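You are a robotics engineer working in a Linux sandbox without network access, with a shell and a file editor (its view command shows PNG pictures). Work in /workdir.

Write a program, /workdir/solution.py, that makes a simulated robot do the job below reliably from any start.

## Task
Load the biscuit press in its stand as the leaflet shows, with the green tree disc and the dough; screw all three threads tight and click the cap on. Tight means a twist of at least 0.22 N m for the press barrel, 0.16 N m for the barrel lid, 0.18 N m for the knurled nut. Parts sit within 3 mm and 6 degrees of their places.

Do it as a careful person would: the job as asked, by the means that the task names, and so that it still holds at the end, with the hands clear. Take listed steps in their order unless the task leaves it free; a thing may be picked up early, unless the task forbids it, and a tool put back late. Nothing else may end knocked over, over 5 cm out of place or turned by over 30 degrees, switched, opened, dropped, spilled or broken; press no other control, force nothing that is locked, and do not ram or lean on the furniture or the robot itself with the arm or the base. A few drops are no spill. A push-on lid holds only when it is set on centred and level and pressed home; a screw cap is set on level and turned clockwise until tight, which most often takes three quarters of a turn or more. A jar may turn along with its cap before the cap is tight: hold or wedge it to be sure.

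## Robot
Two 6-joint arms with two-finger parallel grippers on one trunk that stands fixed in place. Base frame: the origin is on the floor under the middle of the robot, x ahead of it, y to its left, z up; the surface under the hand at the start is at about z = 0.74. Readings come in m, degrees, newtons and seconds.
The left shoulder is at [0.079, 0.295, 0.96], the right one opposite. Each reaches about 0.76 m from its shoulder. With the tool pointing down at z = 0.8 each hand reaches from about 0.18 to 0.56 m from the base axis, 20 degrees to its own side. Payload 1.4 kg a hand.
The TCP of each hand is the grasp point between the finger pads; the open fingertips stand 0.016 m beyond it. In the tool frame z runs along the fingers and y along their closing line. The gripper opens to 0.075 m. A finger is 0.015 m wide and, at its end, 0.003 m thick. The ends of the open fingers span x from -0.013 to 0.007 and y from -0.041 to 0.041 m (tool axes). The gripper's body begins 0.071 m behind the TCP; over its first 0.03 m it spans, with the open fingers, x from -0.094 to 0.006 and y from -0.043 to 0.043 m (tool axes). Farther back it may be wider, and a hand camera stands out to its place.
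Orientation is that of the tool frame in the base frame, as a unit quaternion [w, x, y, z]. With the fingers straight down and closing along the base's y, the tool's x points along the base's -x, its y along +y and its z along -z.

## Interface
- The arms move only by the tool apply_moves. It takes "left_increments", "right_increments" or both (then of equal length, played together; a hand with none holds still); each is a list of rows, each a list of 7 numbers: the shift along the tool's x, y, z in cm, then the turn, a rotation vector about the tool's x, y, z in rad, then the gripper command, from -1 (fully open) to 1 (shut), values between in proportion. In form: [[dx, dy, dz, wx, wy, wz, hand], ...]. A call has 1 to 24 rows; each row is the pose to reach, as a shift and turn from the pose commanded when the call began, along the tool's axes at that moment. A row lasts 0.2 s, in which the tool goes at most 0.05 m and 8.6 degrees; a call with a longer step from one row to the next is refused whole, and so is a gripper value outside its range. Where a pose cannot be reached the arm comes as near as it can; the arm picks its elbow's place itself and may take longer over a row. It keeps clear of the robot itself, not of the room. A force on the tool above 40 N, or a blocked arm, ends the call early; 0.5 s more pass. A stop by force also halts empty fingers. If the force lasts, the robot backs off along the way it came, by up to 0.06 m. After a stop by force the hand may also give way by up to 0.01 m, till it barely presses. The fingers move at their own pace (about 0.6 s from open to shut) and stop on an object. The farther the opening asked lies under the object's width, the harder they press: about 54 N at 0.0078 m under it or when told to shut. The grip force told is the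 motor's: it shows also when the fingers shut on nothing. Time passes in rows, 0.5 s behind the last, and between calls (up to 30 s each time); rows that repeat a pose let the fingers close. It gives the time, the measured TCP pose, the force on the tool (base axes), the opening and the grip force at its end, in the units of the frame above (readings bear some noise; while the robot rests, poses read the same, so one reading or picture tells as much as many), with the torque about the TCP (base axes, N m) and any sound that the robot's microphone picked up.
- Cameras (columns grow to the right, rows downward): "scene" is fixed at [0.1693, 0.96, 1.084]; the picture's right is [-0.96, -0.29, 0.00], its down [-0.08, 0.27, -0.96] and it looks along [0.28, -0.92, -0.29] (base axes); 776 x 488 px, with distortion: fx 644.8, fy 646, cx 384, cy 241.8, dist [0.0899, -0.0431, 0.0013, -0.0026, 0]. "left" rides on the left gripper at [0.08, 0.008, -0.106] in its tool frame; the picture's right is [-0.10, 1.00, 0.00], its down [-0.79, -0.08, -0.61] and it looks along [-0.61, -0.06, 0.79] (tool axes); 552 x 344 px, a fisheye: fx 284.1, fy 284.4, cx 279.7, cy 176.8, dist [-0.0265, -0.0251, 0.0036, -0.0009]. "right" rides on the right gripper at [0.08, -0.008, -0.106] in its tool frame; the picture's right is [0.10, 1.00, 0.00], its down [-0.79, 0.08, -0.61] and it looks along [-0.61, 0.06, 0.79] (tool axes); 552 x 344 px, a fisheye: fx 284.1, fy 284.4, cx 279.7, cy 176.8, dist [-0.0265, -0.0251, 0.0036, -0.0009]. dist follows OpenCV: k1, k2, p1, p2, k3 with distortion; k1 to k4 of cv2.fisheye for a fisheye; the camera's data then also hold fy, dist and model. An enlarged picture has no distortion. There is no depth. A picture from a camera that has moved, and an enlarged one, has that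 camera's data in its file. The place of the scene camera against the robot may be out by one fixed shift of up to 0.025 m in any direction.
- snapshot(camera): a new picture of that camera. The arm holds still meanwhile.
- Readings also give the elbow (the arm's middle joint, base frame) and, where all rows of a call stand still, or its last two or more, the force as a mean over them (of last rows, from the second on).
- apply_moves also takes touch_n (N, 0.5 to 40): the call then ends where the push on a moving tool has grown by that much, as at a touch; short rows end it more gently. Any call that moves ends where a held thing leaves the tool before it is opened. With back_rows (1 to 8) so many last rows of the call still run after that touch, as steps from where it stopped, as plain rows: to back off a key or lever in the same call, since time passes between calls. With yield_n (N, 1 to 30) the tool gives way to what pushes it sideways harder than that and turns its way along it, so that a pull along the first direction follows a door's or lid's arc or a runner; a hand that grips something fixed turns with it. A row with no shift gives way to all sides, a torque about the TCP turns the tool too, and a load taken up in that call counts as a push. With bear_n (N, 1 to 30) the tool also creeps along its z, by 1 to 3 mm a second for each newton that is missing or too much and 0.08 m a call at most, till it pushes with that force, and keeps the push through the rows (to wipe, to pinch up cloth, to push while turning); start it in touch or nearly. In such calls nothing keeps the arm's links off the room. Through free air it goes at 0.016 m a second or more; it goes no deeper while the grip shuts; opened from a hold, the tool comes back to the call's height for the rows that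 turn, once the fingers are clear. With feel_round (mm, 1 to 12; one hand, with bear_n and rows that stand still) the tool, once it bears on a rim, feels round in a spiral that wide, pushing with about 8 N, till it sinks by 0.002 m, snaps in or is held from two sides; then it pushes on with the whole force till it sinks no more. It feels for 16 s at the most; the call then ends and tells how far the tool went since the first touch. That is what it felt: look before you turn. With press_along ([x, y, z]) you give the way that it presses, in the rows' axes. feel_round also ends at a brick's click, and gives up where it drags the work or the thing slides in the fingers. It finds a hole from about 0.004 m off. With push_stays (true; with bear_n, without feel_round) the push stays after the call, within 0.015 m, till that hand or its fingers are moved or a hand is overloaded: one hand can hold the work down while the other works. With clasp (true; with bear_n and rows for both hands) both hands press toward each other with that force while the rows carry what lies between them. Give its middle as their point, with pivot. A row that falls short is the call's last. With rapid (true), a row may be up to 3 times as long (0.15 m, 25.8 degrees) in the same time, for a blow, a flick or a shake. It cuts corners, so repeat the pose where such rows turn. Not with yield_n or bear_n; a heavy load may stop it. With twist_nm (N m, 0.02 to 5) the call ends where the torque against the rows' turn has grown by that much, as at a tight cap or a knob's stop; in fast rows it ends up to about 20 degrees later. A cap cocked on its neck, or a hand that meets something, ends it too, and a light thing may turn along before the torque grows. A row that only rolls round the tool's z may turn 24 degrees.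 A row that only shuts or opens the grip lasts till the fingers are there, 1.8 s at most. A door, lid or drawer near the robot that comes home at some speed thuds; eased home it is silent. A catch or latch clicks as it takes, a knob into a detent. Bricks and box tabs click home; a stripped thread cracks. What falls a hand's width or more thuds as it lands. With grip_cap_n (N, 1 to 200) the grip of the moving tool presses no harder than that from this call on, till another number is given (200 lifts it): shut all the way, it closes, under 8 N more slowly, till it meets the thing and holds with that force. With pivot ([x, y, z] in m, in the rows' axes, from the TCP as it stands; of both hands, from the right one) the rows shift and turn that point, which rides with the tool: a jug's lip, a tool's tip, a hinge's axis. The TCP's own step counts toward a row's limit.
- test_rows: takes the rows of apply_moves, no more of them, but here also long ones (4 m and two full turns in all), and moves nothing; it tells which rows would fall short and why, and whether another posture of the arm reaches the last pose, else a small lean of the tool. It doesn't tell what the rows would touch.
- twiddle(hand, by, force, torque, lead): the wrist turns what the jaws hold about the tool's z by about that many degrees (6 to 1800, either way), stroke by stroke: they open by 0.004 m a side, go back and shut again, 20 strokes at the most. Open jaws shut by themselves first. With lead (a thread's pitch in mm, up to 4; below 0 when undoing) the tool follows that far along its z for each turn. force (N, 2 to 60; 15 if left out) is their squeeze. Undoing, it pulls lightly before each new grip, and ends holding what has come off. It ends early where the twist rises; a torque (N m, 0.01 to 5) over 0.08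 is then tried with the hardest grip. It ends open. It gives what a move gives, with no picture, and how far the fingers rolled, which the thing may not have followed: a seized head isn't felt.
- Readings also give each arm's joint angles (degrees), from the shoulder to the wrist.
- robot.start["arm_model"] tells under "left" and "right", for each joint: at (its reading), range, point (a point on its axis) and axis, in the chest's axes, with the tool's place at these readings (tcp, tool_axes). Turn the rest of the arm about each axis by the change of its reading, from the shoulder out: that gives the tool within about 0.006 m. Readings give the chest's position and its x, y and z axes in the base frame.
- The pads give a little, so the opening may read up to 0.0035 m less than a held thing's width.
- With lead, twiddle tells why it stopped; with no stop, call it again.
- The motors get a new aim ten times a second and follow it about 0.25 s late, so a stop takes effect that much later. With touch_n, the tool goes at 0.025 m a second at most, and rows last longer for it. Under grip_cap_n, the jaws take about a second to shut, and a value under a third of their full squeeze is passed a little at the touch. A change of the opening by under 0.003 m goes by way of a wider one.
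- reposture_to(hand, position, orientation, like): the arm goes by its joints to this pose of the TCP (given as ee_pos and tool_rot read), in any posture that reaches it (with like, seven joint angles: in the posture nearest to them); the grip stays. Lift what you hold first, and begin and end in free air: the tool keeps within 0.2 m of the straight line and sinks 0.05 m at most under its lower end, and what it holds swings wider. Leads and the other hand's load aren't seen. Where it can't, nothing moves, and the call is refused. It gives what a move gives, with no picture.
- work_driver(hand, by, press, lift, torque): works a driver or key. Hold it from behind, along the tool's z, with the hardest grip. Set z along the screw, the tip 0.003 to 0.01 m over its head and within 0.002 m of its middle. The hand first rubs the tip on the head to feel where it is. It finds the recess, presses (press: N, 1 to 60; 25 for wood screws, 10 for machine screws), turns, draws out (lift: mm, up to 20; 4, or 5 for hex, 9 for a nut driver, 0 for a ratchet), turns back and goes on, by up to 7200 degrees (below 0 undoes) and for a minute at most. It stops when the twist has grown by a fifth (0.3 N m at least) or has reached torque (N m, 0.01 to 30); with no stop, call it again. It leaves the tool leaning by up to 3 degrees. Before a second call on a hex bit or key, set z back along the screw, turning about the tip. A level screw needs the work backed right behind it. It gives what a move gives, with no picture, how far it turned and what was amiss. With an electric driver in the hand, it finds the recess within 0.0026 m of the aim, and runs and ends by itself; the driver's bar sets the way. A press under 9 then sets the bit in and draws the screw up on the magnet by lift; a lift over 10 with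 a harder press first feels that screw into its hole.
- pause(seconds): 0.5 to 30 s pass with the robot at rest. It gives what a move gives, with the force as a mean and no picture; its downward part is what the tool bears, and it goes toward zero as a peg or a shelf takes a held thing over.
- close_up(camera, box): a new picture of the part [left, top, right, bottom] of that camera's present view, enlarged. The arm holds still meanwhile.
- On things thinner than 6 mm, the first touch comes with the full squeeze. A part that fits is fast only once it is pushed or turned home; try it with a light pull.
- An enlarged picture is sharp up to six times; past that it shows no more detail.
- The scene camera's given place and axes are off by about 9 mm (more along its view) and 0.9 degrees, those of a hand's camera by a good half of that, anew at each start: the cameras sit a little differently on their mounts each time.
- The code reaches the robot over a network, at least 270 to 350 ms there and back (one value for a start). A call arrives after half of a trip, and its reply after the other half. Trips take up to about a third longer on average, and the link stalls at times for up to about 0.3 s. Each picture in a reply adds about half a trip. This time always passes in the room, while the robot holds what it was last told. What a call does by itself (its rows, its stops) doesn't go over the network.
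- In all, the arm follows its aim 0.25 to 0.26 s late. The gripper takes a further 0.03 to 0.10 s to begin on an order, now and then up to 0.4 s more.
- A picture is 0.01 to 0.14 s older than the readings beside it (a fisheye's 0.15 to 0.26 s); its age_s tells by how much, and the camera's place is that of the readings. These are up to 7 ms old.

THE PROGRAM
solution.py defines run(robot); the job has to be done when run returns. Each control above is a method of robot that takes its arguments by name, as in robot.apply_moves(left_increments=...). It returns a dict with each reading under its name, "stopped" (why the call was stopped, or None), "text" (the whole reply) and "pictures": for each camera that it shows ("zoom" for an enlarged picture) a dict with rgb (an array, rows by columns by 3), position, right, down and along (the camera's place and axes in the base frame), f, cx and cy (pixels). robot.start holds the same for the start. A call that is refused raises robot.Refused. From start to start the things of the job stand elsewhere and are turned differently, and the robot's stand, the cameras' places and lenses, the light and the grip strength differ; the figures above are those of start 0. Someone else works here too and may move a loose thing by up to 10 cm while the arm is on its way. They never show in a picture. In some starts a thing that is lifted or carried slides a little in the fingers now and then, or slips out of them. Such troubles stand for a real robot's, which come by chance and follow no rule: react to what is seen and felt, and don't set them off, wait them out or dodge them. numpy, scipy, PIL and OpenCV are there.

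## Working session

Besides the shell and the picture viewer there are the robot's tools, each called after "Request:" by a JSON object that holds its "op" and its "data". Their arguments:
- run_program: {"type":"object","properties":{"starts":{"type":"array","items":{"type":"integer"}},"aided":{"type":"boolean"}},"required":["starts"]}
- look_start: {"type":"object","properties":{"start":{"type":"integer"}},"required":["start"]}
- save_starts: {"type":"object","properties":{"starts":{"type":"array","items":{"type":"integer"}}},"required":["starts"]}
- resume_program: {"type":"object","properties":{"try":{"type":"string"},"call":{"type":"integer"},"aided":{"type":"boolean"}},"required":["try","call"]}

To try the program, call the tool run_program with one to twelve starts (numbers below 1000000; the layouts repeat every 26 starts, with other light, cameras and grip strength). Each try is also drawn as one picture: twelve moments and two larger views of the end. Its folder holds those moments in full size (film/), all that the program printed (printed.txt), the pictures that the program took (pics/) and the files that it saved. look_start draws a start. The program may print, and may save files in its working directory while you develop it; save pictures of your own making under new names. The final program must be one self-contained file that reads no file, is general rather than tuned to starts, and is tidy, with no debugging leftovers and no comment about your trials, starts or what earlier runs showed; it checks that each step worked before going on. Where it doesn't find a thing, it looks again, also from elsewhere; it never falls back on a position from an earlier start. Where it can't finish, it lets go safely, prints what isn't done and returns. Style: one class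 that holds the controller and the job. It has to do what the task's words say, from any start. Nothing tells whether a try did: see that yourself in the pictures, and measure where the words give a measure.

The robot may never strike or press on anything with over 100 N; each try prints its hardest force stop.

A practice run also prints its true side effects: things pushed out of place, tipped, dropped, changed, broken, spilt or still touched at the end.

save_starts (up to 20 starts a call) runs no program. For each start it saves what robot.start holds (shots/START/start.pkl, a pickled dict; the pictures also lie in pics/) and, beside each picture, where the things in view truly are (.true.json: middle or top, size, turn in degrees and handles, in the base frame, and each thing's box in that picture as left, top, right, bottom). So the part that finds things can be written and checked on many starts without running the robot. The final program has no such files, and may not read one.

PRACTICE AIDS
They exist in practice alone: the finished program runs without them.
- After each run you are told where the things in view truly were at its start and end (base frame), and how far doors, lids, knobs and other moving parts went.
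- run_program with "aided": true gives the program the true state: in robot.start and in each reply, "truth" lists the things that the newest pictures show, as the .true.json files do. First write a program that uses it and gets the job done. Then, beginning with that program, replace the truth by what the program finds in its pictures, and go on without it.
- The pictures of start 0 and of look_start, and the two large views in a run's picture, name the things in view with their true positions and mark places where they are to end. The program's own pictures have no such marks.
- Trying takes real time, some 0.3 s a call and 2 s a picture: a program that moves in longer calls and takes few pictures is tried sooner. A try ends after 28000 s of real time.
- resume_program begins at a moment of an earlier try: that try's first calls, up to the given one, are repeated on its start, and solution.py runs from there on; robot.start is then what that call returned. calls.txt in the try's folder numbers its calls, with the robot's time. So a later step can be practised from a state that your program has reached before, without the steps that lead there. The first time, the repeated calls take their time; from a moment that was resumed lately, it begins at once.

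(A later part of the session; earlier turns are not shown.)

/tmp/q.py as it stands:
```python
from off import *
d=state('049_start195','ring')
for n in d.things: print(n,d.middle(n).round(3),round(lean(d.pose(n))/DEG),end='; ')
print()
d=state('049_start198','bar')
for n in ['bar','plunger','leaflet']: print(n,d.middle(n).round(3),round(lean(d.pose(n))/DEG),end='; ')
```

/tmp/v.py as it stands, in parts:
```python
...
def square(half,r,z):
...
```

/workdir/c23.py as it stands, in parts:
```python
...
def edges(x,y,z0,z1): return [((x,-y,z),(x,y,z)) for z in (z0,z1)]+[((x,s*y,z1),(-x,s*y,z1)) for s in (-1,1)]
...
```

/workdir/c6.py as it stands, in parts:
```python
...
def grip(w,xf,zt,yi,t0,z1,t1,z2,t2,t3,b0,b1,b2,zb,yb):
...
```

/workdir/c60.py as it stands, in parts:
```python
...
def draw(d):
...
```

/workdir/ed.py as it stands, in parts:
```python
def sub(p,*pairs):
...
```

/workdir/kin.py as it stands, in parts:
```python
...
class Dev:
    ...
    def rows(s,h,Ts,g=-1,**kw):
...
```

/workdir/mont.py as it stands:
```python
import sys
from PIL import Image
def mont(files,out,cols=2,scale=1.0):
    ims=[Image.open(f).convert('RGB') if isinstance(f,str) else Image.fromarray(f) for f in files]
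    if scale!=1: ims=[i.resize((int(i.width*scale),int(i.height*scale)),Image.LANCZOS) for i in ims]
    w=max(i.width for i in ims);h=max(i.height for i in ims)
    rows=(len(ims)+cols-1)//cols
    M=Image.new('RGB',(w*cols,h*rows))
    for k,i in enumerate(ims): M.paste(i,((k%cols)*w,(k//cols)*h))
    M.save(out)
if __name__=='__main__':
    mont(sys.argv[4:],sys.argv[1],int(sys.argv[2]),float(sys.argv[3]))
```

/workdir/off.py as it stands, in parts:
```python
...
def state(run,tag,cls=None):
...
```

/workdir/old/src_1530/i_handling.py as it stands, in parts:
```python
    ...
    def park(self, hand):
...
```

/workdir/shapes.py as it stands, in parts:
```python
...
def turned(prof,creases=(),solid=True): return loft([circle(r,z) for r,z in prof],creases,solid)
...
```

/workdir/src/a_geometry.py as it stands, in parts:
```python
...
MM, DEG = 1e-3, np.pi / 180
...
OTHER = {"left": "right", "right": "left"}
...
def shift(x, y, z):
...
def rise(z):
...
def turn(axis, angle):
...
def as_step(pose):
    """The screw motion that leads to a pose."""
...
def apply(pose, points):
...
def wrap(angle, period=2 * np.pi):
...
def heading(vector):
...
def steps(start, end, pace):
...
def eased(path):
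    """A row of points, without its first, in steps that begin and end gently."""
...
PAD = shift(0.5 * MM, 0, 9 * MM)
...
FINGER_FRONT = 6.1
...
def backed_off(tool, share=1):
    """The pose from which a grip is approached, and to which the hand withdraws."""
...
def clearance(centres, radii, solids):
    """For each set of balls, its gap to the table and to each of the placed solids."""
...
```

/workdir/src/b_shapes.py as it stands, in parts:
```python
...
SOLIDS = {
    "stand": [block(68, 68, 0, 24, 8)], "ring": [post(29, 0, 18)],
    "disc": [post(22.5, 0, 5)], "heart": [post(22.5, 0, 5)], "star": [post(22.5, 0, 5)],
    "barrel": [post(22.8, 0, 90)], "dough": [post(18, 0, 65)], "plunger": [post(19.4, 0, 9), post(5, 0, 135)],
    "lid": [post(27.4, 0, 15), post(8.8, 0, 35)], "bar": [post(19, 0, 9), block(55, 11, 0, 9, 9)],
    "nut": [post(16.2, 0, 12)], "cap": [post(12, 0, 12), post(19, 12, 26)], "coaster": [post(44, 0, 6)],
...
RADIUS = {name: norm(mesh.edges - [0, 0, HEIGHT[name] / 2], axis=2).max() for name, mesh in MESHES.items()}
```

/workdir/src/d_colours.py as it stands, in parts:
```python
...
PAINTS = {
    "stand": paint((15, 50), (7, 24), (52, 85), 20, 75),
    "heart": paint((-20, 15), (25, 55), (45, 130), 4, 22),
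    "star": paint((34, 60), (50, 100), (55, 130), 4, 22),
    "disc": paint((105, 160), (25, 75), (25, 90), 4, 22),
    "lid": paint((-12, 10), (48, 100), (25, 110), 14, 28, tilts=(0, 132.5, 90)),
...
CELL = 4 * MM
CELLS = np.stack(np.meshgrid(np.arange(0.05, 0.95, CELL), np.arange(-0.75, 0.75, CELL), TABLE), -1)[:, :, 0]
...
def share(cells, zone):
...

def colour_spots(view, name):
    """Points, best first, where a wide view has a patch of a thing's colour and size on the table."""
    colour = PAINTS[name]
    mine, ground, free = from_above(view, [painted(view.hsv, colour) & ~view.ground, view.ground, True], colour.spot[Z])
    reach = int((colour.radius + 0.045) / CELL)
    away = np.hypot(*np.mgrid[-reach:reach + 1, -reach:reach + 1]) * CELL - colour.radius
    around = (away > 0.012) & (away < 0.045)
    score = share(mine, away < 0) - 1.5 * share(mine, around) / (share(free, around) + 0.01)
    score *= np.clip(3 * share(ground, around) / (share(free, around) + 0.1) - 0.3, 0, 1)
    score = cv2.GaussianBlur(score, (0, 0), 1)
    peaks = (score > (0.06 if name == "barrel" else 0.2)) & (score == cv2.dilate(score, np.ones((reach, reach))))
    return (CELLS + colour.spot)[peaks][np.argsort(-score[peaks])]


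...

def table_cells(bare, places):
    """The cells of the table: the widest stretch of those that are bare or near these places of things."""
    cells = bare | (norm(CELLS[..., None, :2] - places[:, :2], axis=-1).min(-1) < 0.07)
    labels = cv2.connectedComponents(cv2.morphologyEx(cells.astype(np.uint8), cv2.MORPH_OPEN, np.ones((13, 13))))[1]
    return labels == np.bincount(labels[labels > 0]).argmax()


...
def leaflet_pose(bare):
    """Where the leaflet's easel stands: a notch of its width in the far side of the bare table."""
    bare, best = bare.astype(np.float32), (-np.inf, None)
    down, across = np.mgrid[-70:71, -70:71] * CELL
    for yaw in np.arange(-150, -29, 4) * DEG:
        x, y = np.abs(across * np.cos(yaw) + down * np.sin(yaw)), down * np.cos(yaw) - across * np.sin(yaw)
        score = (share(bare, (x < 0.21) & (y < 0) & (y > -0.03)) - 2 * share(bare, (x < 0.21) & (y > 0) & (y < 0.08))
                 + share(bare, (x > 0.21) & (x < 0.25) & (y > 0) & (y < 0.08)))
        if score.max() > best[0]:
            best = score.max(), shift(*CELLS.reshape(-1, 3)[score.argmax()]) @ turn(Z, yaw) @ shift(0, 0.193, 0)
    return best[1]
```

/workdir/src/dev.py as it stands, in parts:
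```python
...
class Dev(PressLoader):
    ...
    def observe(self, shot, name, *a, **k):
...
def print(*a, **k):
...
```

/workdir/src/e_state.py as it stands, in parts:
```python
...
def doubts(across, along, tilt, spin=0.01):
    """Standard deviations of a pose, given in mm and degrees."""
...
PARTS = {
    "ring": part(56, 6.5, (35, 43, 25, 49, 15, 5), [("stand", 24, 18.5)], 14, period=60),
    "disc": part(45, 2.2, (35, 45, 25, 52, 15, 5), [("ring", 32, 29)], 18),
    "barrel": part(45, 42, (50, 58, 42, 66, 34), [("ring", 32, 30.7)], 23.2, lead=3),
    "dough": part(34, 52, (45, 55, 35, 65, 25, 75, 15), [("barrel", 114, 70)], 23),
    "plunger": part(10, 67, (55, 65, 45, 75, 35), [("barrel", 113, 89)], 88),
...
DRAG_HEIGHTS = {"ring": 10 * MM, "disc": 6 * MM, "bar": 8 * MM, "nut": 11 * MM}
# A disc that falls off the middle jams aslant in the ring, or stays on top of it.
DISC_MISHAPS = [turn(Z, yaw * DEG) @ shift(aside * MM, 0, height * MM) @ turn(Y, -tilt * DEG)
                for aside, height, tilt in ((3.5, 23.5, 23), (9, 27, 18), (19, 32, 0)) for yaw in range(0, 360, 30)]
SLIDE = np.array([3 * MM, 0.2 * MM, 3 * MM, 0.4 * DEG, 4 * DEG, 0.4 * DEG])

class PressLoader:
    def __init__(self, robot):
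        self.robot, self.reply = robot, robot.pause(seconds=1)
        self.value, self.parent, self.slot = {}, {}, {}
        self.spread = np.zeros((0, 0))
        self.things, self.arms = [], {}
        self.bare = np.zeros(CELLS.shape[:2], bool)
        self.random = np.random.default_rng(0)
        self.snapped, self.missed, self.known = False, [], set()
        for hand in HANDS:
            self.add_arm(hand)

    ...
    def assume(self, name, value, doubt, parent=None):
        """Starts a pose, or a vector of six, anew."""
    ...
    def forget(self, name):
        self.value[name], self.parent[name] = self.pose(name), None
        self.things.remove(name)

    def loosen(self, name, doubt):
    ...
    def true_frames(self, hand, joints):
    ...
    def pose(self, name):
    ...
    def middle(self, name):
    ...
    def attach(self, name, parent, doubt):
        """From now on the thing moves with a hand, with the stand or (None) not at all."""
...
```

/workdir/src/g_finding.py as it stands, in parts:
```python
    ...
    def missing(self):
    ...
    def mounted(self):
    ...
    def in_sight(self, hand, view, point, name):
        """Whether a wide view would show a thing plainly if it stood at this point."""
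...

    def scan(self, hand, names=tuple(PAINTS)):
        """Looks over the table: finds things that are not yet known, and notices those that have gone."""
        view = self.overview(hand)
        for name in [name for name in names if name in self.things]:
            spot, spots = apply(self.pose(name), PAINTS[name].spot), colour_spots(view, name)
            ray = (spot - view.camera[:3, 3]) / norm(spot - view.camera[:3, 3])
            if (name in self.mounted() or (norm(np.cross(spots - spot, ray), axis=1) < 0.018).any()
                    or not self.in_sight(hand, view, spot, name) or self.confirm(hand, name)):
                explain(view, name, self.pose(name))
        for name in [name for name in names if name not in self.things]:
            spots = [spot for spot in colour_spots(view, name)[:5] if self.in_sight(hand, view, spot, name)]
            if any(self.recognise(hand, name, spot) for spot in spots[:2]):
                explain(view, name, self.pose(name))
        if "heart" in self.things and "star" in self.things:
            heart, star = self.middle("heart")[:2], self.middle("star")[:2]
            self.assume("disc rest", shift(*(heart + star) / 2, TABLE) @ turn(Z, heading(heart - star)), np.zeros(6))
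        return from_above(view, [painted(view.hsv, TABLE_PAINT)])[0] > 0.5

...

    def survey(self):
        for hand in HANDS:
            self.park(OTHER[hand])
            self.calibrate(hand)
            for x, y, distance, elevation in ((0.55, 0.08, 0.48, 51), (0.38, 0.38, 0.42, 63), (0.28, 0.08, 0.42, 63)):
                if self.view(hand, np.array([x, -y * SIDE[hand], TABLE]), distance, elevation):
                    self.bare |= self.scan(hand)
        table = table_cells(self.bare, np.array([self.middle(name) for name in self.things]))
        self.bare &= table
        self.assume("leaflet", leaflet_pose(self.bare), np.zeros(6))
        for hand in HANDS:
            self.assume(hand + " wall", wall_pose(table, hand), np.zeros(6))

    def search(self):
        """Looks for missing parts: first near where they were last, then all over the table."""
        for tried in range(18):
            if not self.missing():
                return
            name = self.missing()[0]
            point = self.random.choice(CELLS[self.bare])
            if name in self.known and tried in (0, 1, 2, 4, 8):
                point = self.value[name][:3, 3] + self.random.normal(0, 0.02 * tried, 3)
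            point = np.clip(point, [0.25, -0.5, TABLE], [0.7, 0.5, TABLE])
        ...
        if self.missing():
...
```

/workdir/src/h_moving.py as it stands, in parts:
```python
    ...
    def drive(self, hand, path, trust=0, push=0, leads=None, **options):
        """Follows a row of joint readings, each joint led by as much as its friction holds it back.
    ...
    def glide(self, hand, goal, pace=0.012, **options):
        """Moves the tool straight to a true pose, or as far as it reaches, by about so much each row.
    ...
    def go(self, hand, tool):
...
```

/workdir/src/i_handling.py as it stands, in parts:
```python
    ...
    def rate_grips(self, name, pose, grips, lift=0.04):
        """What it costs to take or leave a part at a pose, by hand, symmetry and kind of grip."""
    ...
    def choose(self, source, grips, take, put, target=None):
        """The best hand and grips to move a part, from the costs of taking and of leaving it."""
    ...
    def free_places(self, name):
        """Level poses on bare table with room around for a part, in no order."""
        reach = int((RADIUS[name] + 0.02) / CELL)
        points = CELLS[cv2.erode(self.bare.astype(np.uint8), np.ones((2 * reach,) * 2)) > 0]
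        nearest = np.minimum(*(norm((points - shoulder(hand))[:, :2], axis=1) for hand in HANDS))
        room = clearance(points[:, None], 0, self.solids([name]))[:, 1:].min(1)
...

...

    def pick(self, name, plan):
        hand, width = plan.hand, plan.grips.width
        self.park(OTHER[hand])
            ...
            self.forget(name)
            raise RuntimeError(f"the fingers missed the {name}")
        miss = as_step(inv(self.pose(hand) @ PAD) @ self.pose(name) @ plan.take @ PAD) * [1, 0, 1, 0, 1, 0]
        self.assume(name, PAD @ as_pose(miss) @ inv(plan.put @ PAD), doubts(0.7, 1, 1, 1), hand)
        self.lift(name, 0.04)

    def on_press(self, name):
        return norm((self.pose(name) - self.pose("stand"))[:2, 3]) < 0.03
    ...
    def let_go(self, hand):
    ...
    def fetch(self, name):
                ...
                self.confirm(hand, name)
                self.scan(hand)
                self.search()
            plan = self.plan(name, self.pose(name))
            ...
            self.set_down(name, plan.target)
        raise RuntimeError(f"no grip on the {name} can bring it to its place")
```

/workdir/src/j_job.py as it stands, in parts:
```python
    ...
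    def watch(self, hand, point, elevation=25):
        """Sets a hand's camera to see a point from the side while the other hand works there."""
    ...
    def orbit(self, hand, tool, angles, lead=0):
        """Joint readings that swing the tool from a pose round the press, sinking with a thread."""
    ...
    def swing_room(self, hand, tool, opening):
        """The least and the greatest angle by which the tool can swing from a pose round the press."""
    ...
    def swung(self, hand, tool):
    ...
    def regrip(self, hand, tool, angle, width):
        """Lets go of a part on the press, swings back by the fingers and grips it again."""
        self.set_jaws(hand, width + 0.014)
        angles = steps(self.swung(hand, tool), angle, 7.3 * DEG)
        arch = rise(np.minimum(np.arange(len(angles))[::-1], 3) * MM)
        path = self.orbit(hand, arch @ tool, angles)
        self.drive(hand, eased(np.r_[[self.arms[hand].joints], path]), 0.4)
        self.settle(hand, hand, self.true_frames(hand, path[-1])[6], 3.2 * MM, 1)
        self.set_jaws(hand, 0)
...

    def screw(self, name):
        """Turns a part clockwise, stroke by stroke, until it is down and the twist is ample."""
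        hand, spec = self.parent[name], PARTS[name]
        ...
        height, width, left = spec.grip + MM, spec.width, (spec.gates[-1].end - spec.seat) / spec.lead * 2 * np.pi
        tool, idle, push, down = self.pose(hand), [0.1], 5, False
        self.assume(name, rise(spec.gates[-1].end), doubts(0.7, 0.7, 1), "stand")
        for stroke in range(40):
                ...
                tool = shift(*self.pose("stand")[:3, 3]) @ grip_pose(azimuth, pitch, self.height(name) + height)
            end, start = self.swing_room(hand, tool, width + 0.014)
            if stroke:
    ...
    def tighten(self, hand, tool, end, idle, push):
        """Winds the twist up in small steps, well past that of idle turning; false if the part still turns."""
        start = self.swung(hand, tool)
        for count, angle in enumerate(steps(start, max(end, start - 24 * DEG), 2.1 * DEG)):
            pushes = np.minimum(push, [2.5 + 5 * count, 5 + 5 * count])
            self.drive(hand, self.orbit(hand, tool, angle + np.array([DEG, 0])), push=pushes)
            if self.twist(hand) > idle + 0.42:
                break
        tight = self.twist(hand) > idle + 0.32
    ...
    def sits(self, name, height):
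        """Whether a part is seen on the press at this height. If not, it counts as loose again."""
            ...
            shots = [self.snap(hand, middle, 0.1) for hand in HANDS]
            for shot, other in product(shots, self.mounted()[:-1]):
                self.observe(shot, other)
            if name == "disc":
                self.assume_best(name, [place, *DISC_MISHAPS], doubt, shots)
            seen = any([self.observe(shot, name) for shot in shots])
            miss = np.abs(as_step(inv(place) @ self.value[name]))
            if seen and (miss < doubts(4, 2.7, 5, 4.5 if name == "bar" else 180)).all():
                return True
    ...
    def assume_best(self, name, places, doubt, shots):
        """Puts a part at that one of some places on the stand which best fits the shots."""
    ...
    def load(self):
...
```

View /workdir/v/a.png

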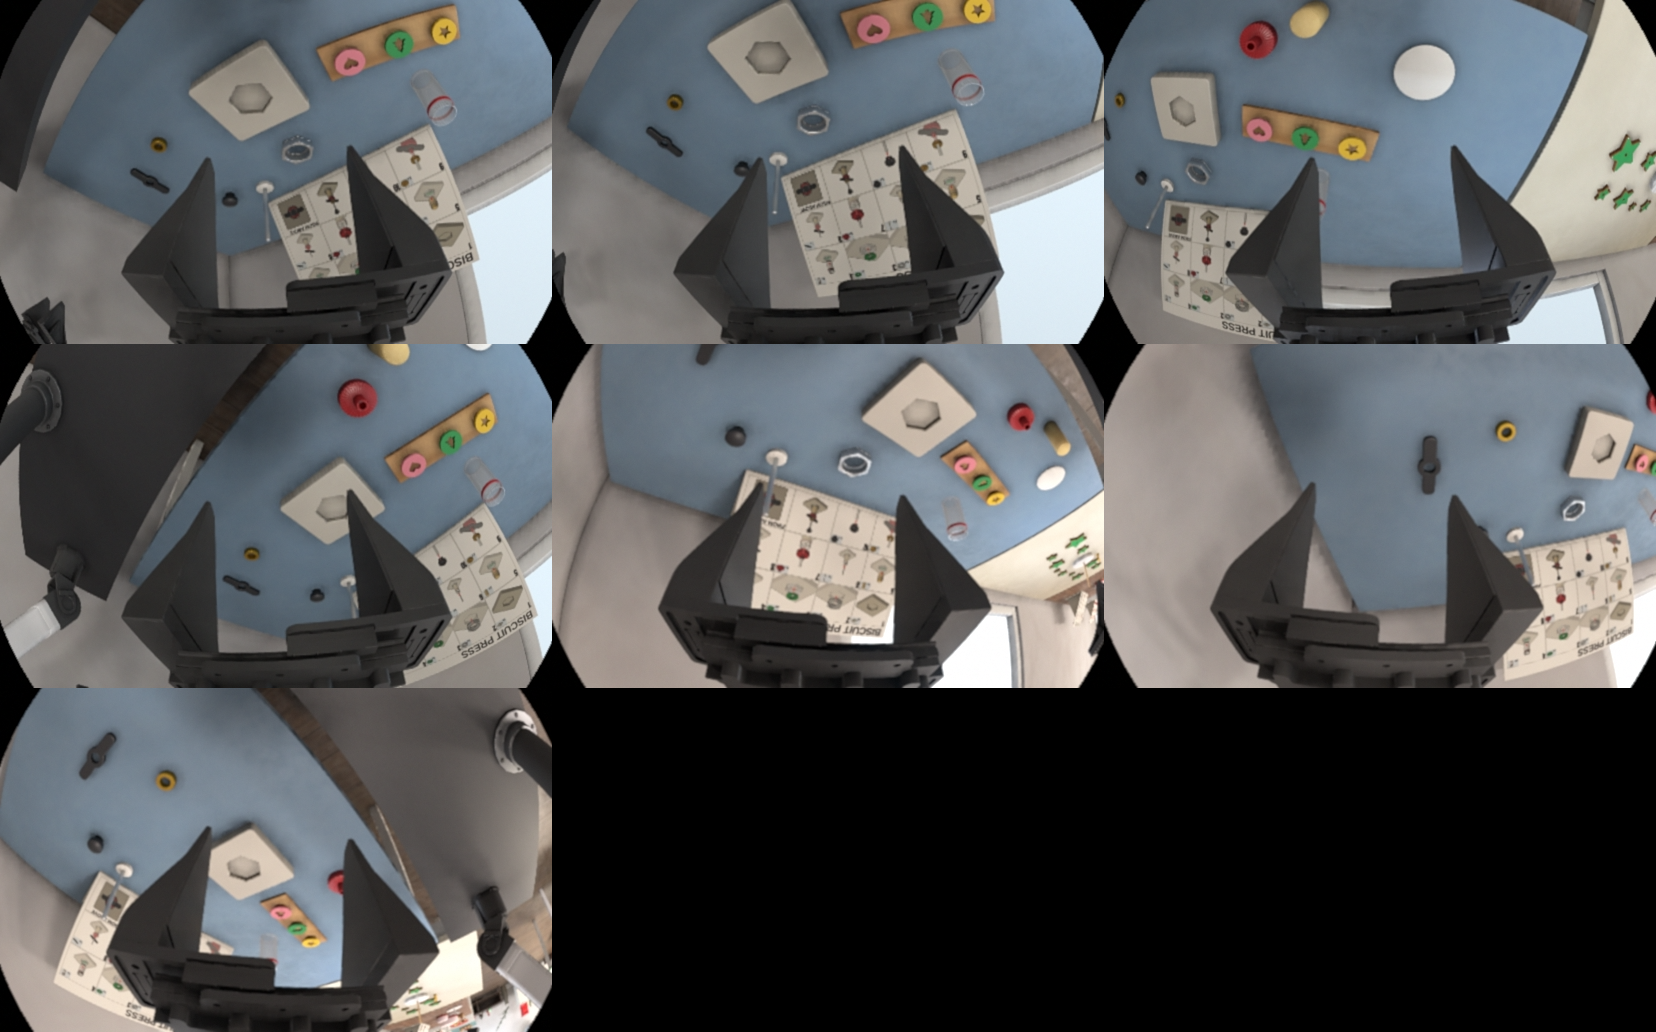

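```bash
cd /workdir && export OMP_NUM_THREADS=1 OPENBLAS_NUM_THREADS=1 && cp /tmp/q.py q.py && python3 q.py; echo; python3 shw.py 049_start198 0.5 2 38 420 && cp v/a.png /tmp/s1.png && python3 mont.py v/a.png 3 1 /tmp/s1.png runs/049_start198/d/w0034.png runs/049_start198/d/w0424.png
```

```text
stand [0.43 0.03 0.75] 0; heart [0.46 0.18 0.76] 0; disc [0.47 0.26 0.76] 0; nut [ 0.4  -0.18  0.75] 0; bar [ 0.46 -0.3   0.74] 0; plunger [0.69 0.19 0.75] 97; barrel [0.57 0.27 0.79] 0; ring [0.58 0.01 0.75] 0; star [0.49 0.34 0.75] 0; lid [0.31 0.19 0.76] 0; coaster [0.35 0.42 0.74] 0; dough [0.28 0.27 0.77] 0; cap [ 0.62 -0.2   0.75] 0; disc rest [0.48 0.26 0.75] 0; leaflet [0.59 0.12 0.86] 0; left wall [-0.01  0.77  1.24] 0; right wall [ 0.01 -0.64  1.24] 0; 
bar [0.13 0.68 0.74] 0; plunger [0.4  0.03 0.9 ] 0; leaflet [0.9  0.05 0.86] 0; 
```

View /workdir/v/a.png

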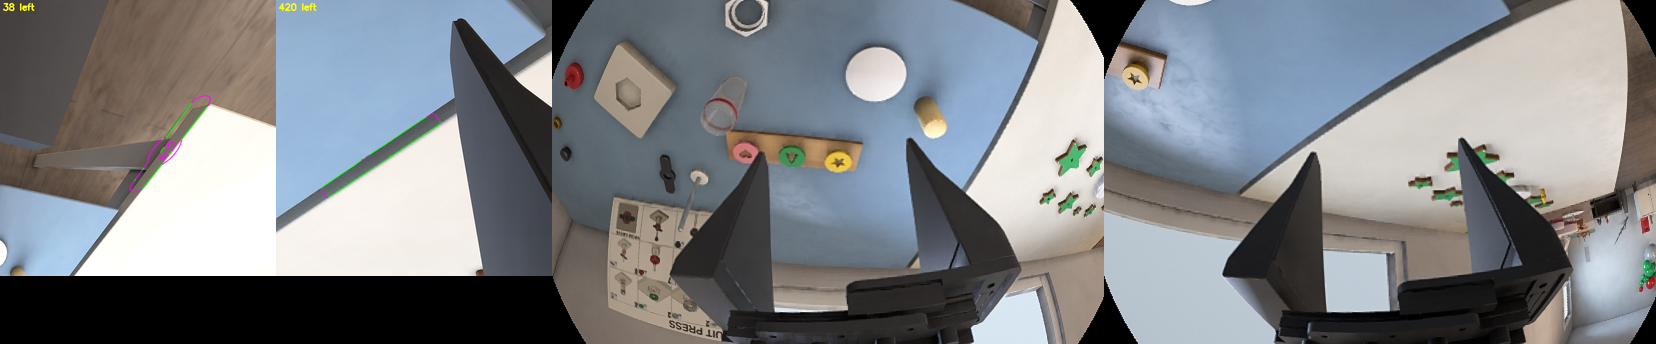

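```bash
cd /workdir && export OMP_NUM_THREADS=1 OPENBLAS_NUM_THREADS=1 && cat > q.py <<'EOF'
from off import *
for r in ('049_start220','049_start194'):
    last=None
    for f in sorted(glob.glob('runs/%s/d/0*.pkl'%r)):
        t=pickle.load(open(f,'rb'))['truth'].get('bar')
        if t and t['centre'][2]>.85 and t['centre'][2]<.87 and t['yaw']!=last: last=t['yaw'];print(f[-8:-4],last,end='; ')
    print()
EOF
python3 q.py; grep -a -A400 "checkpoint nut_held" runs/049_start220/log.txt | grep -a -B200 "checkpoint cap call" | grep -a "turn -[0-9][0-9]\|nut" | sed 's/ \+/ /g; s/twist//; s/\[ /[/g' | cut -c1-125 | tail -32
```

```text
0483 -55.0; 0563 -56.0; 0585 -47.0; 0597 -28.0; 0604 -26.0; 0615 -28.0; 
0542 126.0; 0603 125.0; 0633 131.0; 0647 135.0; 0661 134.0; 0679 133.0; 
== checkpoint nut_held call 498 time 986.8 real 919
 #501r plunger 0.63/0/0.4 nut 0.64/0/2.2
 #502l plunger 0.82/2/1.9 nut 0.74/1/2.0 s4.3 s2.3 s1.4
 #506r plunger 0.57/1/0.8 nut 0.67/0/0.5
 #507l plunger 0.70/3/0.8 nut 0.71/1/1.9 s1.4
 #509r plunger 0.59/0/0.2 nut 0.65/0/0.4
 #510l plunger 0.83/0/0.4 nut 0.72/1/0.8
LOWER nut plunger True [-0. -0.2 75.8] true [0. -1.] [-0.8 -0.1 0.5] lean 0.5 grip [2. 0.1 0.6 -0. 0.7 0.1] [-0.2, 0.8, 0.6]
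 #520r stand 0.83/0/0.4 lid 0.60/0/0.4 nut 0.68/0/0.3
 #521l MISS-stand 0.04/0/0.0 lid 0.50/8/1.3 nut 0.59/1/0.4 s2.6 s0.7
 #524r stand 0.88/0/0.6 lid 0.52/0/0.3 nut 0.69/0/0.3
 #525l lid 0.58/2/1.1 nut 0.53/1/0.9 s2.4 s2.3 s2.1
 #529r stand 0.89/0/0.2 lid 0.53/1/0.3 nut 0.66/0/0.3
 #530l lid 0.61/2/1.1 nut 0.60/0/0.3
LOWER nut lid True [-0.3 0.6 9. ] true [0. -1.] [-0.2 0.1 -0.1] lean 0.5 grip [2. 0.1 0.6 -0.1 0.7 0.1] [0.0, -0.5, -1.2]
 #541l stand 0.88/1/0.9 nut 0.91/0/0.6
 #552l stand 0.91/0/0.4 nut 0.88/1/0.7
 #563l stand 0.44/0/0.4 MISS-nut 0.21/0/0.4
 #574l nut 0.88/2/1.5
 #597l stand 0.91/0/0.3 nut 0.67/2/1.2 s4.7 s2.0
 #604l stand 0.84/0/0.4 MISS-nut 0.20/0/0.3
 #616r stand 0.87/0/0.7 ring 0.48/0/0.5 barrel 0.61/0/0.5 dough 0.65/2/1.8 plunger 0.70/0/0.6 lid 0.41/1/1.2 MISS-bar 0.09/0/
>> nut foot [-0.1 -0.2 127.1] lean 0.1 yaw -0.2 stand [524.5 45.7] 35.1 TRUE [0. 0. 127.] 122.0 0 [0.527, 0.047] 35.0
```

```bash
cd /workdir && export OMP_NUM_THREADS=1 OPENBLAS_NUM_THREADS=1 && cat > q.py <<'EOF'
from off import *
r='049_start220';d=state(r,'cap');S=d.pose('stand')
for z in pickle.load(open('runs/%s/rows.pkl'%r,'rb')):
    if 570<z['n']<604 and z['hand']=='right':
        T=d.true_frames('right',z['q'])[6];tip=apply(T,np.array([[FINGER_FRONT,0,15.5]])*MM)[0]
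        print(z['n'],z['by'][:6],len(z['aims']),'az %.0f'%(heading(T[:,Z])/DEG),'pad',((T@PAD-S)[:2,3]*1e3).round(1),'tip %.1f'%((tip[2]-S[2,3])*1e3),'J3 %.0f'%(z['q'][2]/DEG),'w %.0f'%(z['reply']['right_grip_width']*1e3),sep=' ')
EOF
python3 q.py; python3 shw.py 049_start220 0.7 3 -574 -597 -604
```

```text
571 regrip 1 az 81 pad [1.2 0.3] tip 135.8 J3 44 w 30
572 drive 13 az -11 pad [-2.5 -4.2] tip 125.7 J3 44 w 30
573 drive 2 az -9 pad [1.8 0.6] tip 135.7 J3 44 w 30
575 regrip 1 az -9 pad [2.  1.6] tip 136.6 J3 44 w 46
576 drive 15 az 80 pad [ 0.8 -1.2] tip 135.5 J3 45 w 46
577 regrip 1 az 81 pad [ 0.9 -0.9] tip 136.7 J3 45 w 30
578 drive 13 az -10 pad [-1.5 -3.1] tip 130.7 J3 44 w 30
579 drive 2 az -10 pad [ 2.  -0.8] tip 136.6 J3 43 w 30
580 regrip 1 az -10 pad [ 1.7 -0.2] tip 136.2 J3 43 w 46
581 drive 15 az 80 pad [ 1.1 -2.1] tip 134.6 J3 45 w 46
582 regrip 1 az 81 pad [-0.4 -3.4] tip 129.2 J3 47 w 30
583 drive 13 az -9 pad [-2.5  1.2] tip 129.4 J3 44 w 30
584 drive 2 az -9 pad [-1.9  1.4] tip 130.0 J3 46 w 30
586 regrip 1 az -9 pad [-0.6  0.3] tip 132.7 J3 44 w 46
587 drive 15 az 80 pad [ 0.5 -0.1] tip 134.6 J3 45 w 46
588 regrip 1 az 81 pad [-0.3 -0.9] tip 133.1 J3 45 w 30
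589 drive 13 az -10 pad [-3.3 -1.8] tip 126.7 J3 45 w 30
590 drive 2 az -10 pad [0.8 1. ] tip 133.9 J3 44 w 30
591 regrip 1 az -10 pad [0.3 0.5] tip 132.7 J3 44 w 46
592 drive 15 az 81 pad [-2.5 -0.8] tip 130.3 J3 46 w 46
593 drive 10 az 81 pad [-0.1  0.4] tip 134.5 J3 46 w 46
594 regrip 1 az 80 pad [-0.3  0.4] tip 134.4 J3 47 w 30
595 drive 13 az -10 pad [-1.3 -2.2] tip 128.7 J3 45 w 30
596 drive 2 az -10 pad [0.5 0.6] tip 134.2 J3 44 w 30
598 regrip 1 az -10 pad [0.  1.2] tip 133.3 J3 44 w 46
599 drive 15 az 80 pad [3.2 0.3] tip 136.3 J3 45 w 46
600 drive 10 az 81 pad [-1.6  0.2] tip 129.0 J3 46 w 46
601 drive 10 az 81 pad [-0.  -0.3] tip 131.0 J3 44 w 46
602 regrip 1 az 81 pad [ 0.3 -0.2] tip 131.4 J3 45 w 30
603 drive 23 az 26 pad [-1.2  0.6] tip 130.0 J3 72 w 30
```

View /workdir/v/a.png

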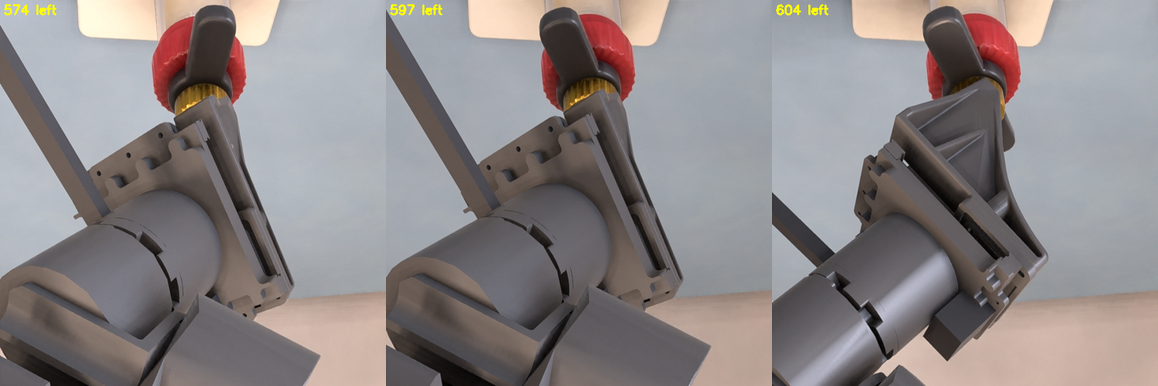

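```bash
cd /workdir && export OMP_NUM_THREADS=1 OPENBLAS_NUM_THREADS=1 && cp -r src old/src_0030 && cat > p.py <<'EOF'
from ed import *
sub('src/d_colours.py',
('def colour_spots(view, name):\n    """Points, best first, where a wide view has a patch of a thing\'s colour and size on the table."""',
 'def colour_spots(view, name, cells=True):\n    """Points over these cells, best first, where a wide view has a patch of a thing\'s colour and size."""'),
('''    peaks = (score > (0.06 if name == "barrel" else 0.2)) & (score == cv2.dilate(score, np.ones((reach, reach))))
''','''    peaks = (score == cv2.dilate(score, np.ones((reach, reach)))) & cells
    peaks &= score > (0.06 if name == "barrel" else 0.2)
'''),
('''def table_cells(bare, places):
    """The cells of the table: the widest stretch of those that are bare or near these places of things."""
    cells = bare | (norm(CELLS[..., None, :2] - places[:, :2], axis=-1).min(-1) < 0.07)
    labels = cv2.connectedComponents(cv2.morphologyEx(cells.astype(np.uint8), cv2.MORPH_OPEN, np.ones((13, 13))))[1]
    return labels == np.bincount(labels[labels > 0]).argmax()
''','''def cells_near(point, reach):
    return norm((CELLS - point)[..., :2], axis=-1) < reach


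def inner_cells(cells, margin):
    return cv2.distanceTransform(cells.astype(np.uint8), cv2.DIST_L2, 5) * CELL > margin


def table_cells(bare, places):
    """The cells of the table: the hull of the widest bare stretch, which may run past these places of things."""
    cells = np.any([bare, *(cells_near(place, 0.07) for place in places)], 0).astype(np.uint8)
    labels = cv2.connectedComponents(cv2.morphologyEx(cells, cv2.MORPH_OPEN, np.ones((13, 13))))[1] * bare
    widest = cv2.findNonZero((labels == np.bincount(labels[labels > 0]).argmax()).astype(np.uint8))
    return cv2.fillConvexPoly(np.zeros_like(cells), cv2.convexHull(widest), 1) > 0
'''),
('''    down, across = np.mgrid[-70:71, -70:71] * CELL
''','''    down, across = np.mgrid[-72:73, -72:73] * CELL
'''),
('2 * share(bare, (x < 0.21) & (y > 0) & (y < 0.08))','3 * share(bare, (x < 0.21) & (y > 0) & (y < 0.19))'))
sub('src/e_state.py',('''        self.bare = np.zeros(CELLS.shape[:2], bool)
''','''        self.bare, self.likely = np.zeros(CELLS.shape[:2], bool), np.ones(CELLS.shape[:2], bool)
'''),
('''# A disc that falls off the middle jams aslant in the ring, or stays on top of it.
DISC_MISHAPS = [turn(Z, yaw * DEG) @ shift(aside * MM, 0, height * MM) @ turn(Y, -tilt * DEG)
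                for aside, height, tilt in ((3.5, 23.5, 23), (9, 27, 18), (19, 32, 0)) for yaw in range(0, 360, 30)]
''','''# A disc that falls off the middle jams aslant in the ring or stays on top of it; the bar may get turned.
MISHAPS = {
    "disc": [turn(Z, yaw * DEG) @ shift(aside * MM, 0, height * MM) @ turn(Y, -tilt * DEG)
             for aside, height, tilt in ((3.5, 23.5, 23), (9, 27, 18), (19, 32, 0)) for yaw in range(0, 360, 30)],
    "bar": rise(PARTS["bar"].seat) @ turn(Z, np.arange(0, 180, 5) * DEG),
}
'''))
sub('src/g_finding.py',
('def scan(self, hand, names=tuple(PAINTS)):','def scan(self, hand, names=tuple(PAINTS), anywhere=False):'),
('''            spots = [spot for spot in colour_spots(view, name)[:5] if self.in_sight(hand, view, spot, name)]
''','''            spots = colour_spots(view, name, self.likely | anywhere)[:5]
            spots = [spot for spot in spots if self.in_sight(hand, view, spot, name)]
'''),
('''    def survey(self):
''','''    def survey(self):
        """Calibrates both arms and maps the table. Whatever seemed to lie at its edge or at the leaflet
        may be a mere likeness, and is looked for anew."""
'''),
('''        table = table_cells(self.bare, np.array([self.middle(name) for name in self.things]))
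        self.bare &= table
        self.assume("leaflet", leaflet_pose(self.bare), np.zeros(6))
''','''        table = table_cells(self.bare, [self.middle(name) for name in self.things])
        self.bare &= table
        leaflet = leaflet_pose(self.bare)
        beside = clearance(CELLS[:, :, None], 0, [(leaflet, SOLIDS["leaflet"][0])])[..., 1] > MM
        self.likely = inner_cells(table & beside, 0.022)
        for name in self.known - {"stand"}:
            if name in self.things and not self.likely[cells_near(self.middle(name), CELL)].any():
                self.forget(name)
                self.known.remove(name)
        self.assume("leaflet", leaflet, np.zeros(6))
'''),
('''first near where they were last, then all over the table."""
        for tried in range(18):''','''near where they were last and all over the table, in the end up to its edges."""
        for tried in range(20):'''),
('''tried in (0, 1, 2, 4, 8):
                point = self.value[name][:3, 3] + self.random.normal(0, 0.02 * tried, 3)''','''tried % 10 in (0, 1, 2, 4):
                point = self.value[name][:3, 3] + self.random.normal(0, 0.02 * (tried % 10), 3)'''),
('''                self.scan(hand)
        if self.missing():''','''                self.scan(hand, anywhere=tried >= 10)
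        if self.missing():'''))
sub('src/i_handling.py',
('''        reach = int((RADIUS[name] + 0.02) / CELL)
        points = CELLS[cv2.erode(self.bare.astype(np.uint8), np.ones((2 * reach,) * 2)) > 0]
''','''        points = CELLS[inner_cells(self.bare, RADIUS[name] + 0.02)]
'''),
('''    def pick(self, name, plan):
        hand, width''','''    def grip(self, name, plan):
        hand, width'''),
('''missed the {name}")
        miss = ''','''missed the {name}")

    def pick(self, name, plan):
        hand = plan.hand
        self.grip(name, plan)
        miss = '''),
('''        raise RuntimeError(f"no grip on the''','''        self.likely &= ~cells_near(self.middle(name), 0.05)
        self.forget(name)
        raise RuntimeError(f"no grip on the'''))
sub('src/e_state.py',('        self.things.remove(name)\n','        self.things = [thing for thing in self.things if thing != name]\n'))
sub('src/j_job.py',
('''swings back by the fingers and grips it again."""''','''swings back a little higher up and grips it again."""'''),
('''        angles = steps(self.swung(hand, tool), angle, 7.3 * DEG)
        arch = rise(np.minimum(np.arange(len(angles))[::-1], 3) * MM)
        path = self.orbit(hand, arch @ tool, angles)
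        self.drive(hand, eased(np.r_[[self.arms[hand].joints], path]), 0.4)
''','''        start = self.swung(hand, tool)
        swing = eased(np.r_[start, steps(start, angle, 7.3 * DEG)][:, None])[:, 0]
        heights = np.r_[2, 6, [9] * len(swing), 7.5, 5, 3, 1.4, 0.4, 0] * MM
        path = self.orbit(hand, rise(heights) @ tool, np.r_[start, start, swing, [angle] * 6])
        self.drive(hand, path, 0.4)
'''),
('''    def screw(self, name):
''','''    def square(self, name):
        """Turns the bar back by its hub, should it have been turned on its seat."""
        spec, grips = PARTS[name], self.grips(name, True)
        for _ in range(4):
            if self.sits(name, spec.seat):
                return
            pose = self.pose(name)
            angle = wrap(heading(self.pose("stand")[:, X]) + spec.yaw - heading(pose[:, X]), spec.period)
            cost = self.rate_grips(name, pose, grips, 0) + self.rate_grips(name, pose @ turn(Z, angle), grips, 0)
            plan = self.choose(pose, grips, cost, cost)
            if name not in self.things or plan.cost == np.inf:
                break
            self.attach(name, "stand", np.zeros(6))
            self.grip(name, plan)
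            self.drive(plan.hand, self.orbit(plan.hand, self.pose(plan.hand), steps(0, angle, 2 * DEG)))
            self.let_go(plan.hand)
        print(f"The {name} is not seen to point the right way.")
        self.assume(name, rise(spec.seat) @ turn(Z, spec.yaw), doubts(1, 1.5, 1, 5), "stand")

    def screw(self, name):
'''),
('''        tool, idle, push, down = self.pose(hand), [0.1], 5, False
''','''        tool, idle, push, down, clamps = self.pose(hand), [0.1], 5, False, ["bar"] * (name == "nut")
'''),
('''            end, start = self.swing_room(''','''            if clamps and left < 100 * DEG:
                self.let_go(hand)
                self.square(clamps.pop())
                self.park(OTHER[hand])
                self.go(hand, backed_off(tool))
                self.watch(OTHER[hand], self.middle(name))
                self.glide(hand, rise(4 * MM) @ tool)
            end, start = self.swing_room('''),
('''            for shot, other in product(shots, self.mounted()[:-1]):
                self.observe(shot, other)
            if name == "disc":
                self.assume_best(name, [place, *DISC_MISHAPS], doubt, shots)
''','''            for shot, other in product(shots, [other for other in self.mounted() if other != name]):
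                self.observe(shot, other)
            if name in MISHAPS:
                self.assume_best(name, [place, *MISHAPS[name]], doubt, shots)
'''),('4.5 if name == "bar"','3.5 if name == "bar"'))
EOF
python3 p.py && ./build.sh && cat > c61.py <<'EOF'
from c60 import *
ims=[];seen={}
for f in sorted(glob.glob('runs/04[2-9]_*/state_ring.pkl')): seen[int(f.split('start')[1].split('/')[0])%26]=f.split('/')[1]
for L,r in sorted(seen.items()):
    d=state(r,'ring');d.known=set(n for n in d.things if n in PAINTS);d.things=[n for n in d.things if n!='leaflet' and 'wall' not in n];old=d.value['leaflet'];T=set(d.things)
    d.park=d.calibrate=d.view=lambda *a:False;d.survey()
    print(L,r[9:],T-set(d.things) or '',(as_step(inv(old)@d.value['leaflet'])*U)[[0,1,5]].round(),end='; ')
    im=draw(d).copy();im[...,0]=np.rot90(d.likely,1)[:, ::-1]*200;cv2.putText(im,str(L),(5,20),0,.7,(255,255,0),2);ims.append(im)
while len(ims)%5: ims.append(ims[0]*0)
cv2.imwrite('v/a.png',cv2.resize(np.vstack([np.hstack(ims[i:i+5]) for i in range(0,len(ims),5)]),None,fx=.75,fy=.75,interpolation=cv2.INTER_AREA))
EOF
python3 c61.py
```

```text
0 156  [-4. -1.  0.]; 3 159 {'plunger'} [-0.  0.  0.]; 5 161  [-0. -4.  0.]; 6 188  [-5. -3.  4.]; 7 163  [0. 0. 0.]; 8 164  [0. 0. 0.]; 9 87  [ 1. -4. -0.]; 10 166  [0. 0. 0.]; 11 167  [ 4. -0.  0.]; 12 220  [-0.  0.  0.]; 13 195 {'plunger'} [ 20. 283.  12.]; 14 196  [ 2. -1. -4.]; 15 93  [0. 0. 0.]; 16 198 {'bar'} [ 0. -4.  0.]; 17 199  [ 4. -1.  0.]; 18 200  [0. 0. 0.]; 19 201  [ 0. -4.  0.]; 20 202  [ 0. -4.  0.]; 21 203  [ 0.  0. -0.]; 22 204  [0. 0. 0.]; 23 101  [-8. -1.  0.]; 24 154  [ 0.  0. -0.]; 25 129  [-0.  0. -0.]; 
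```

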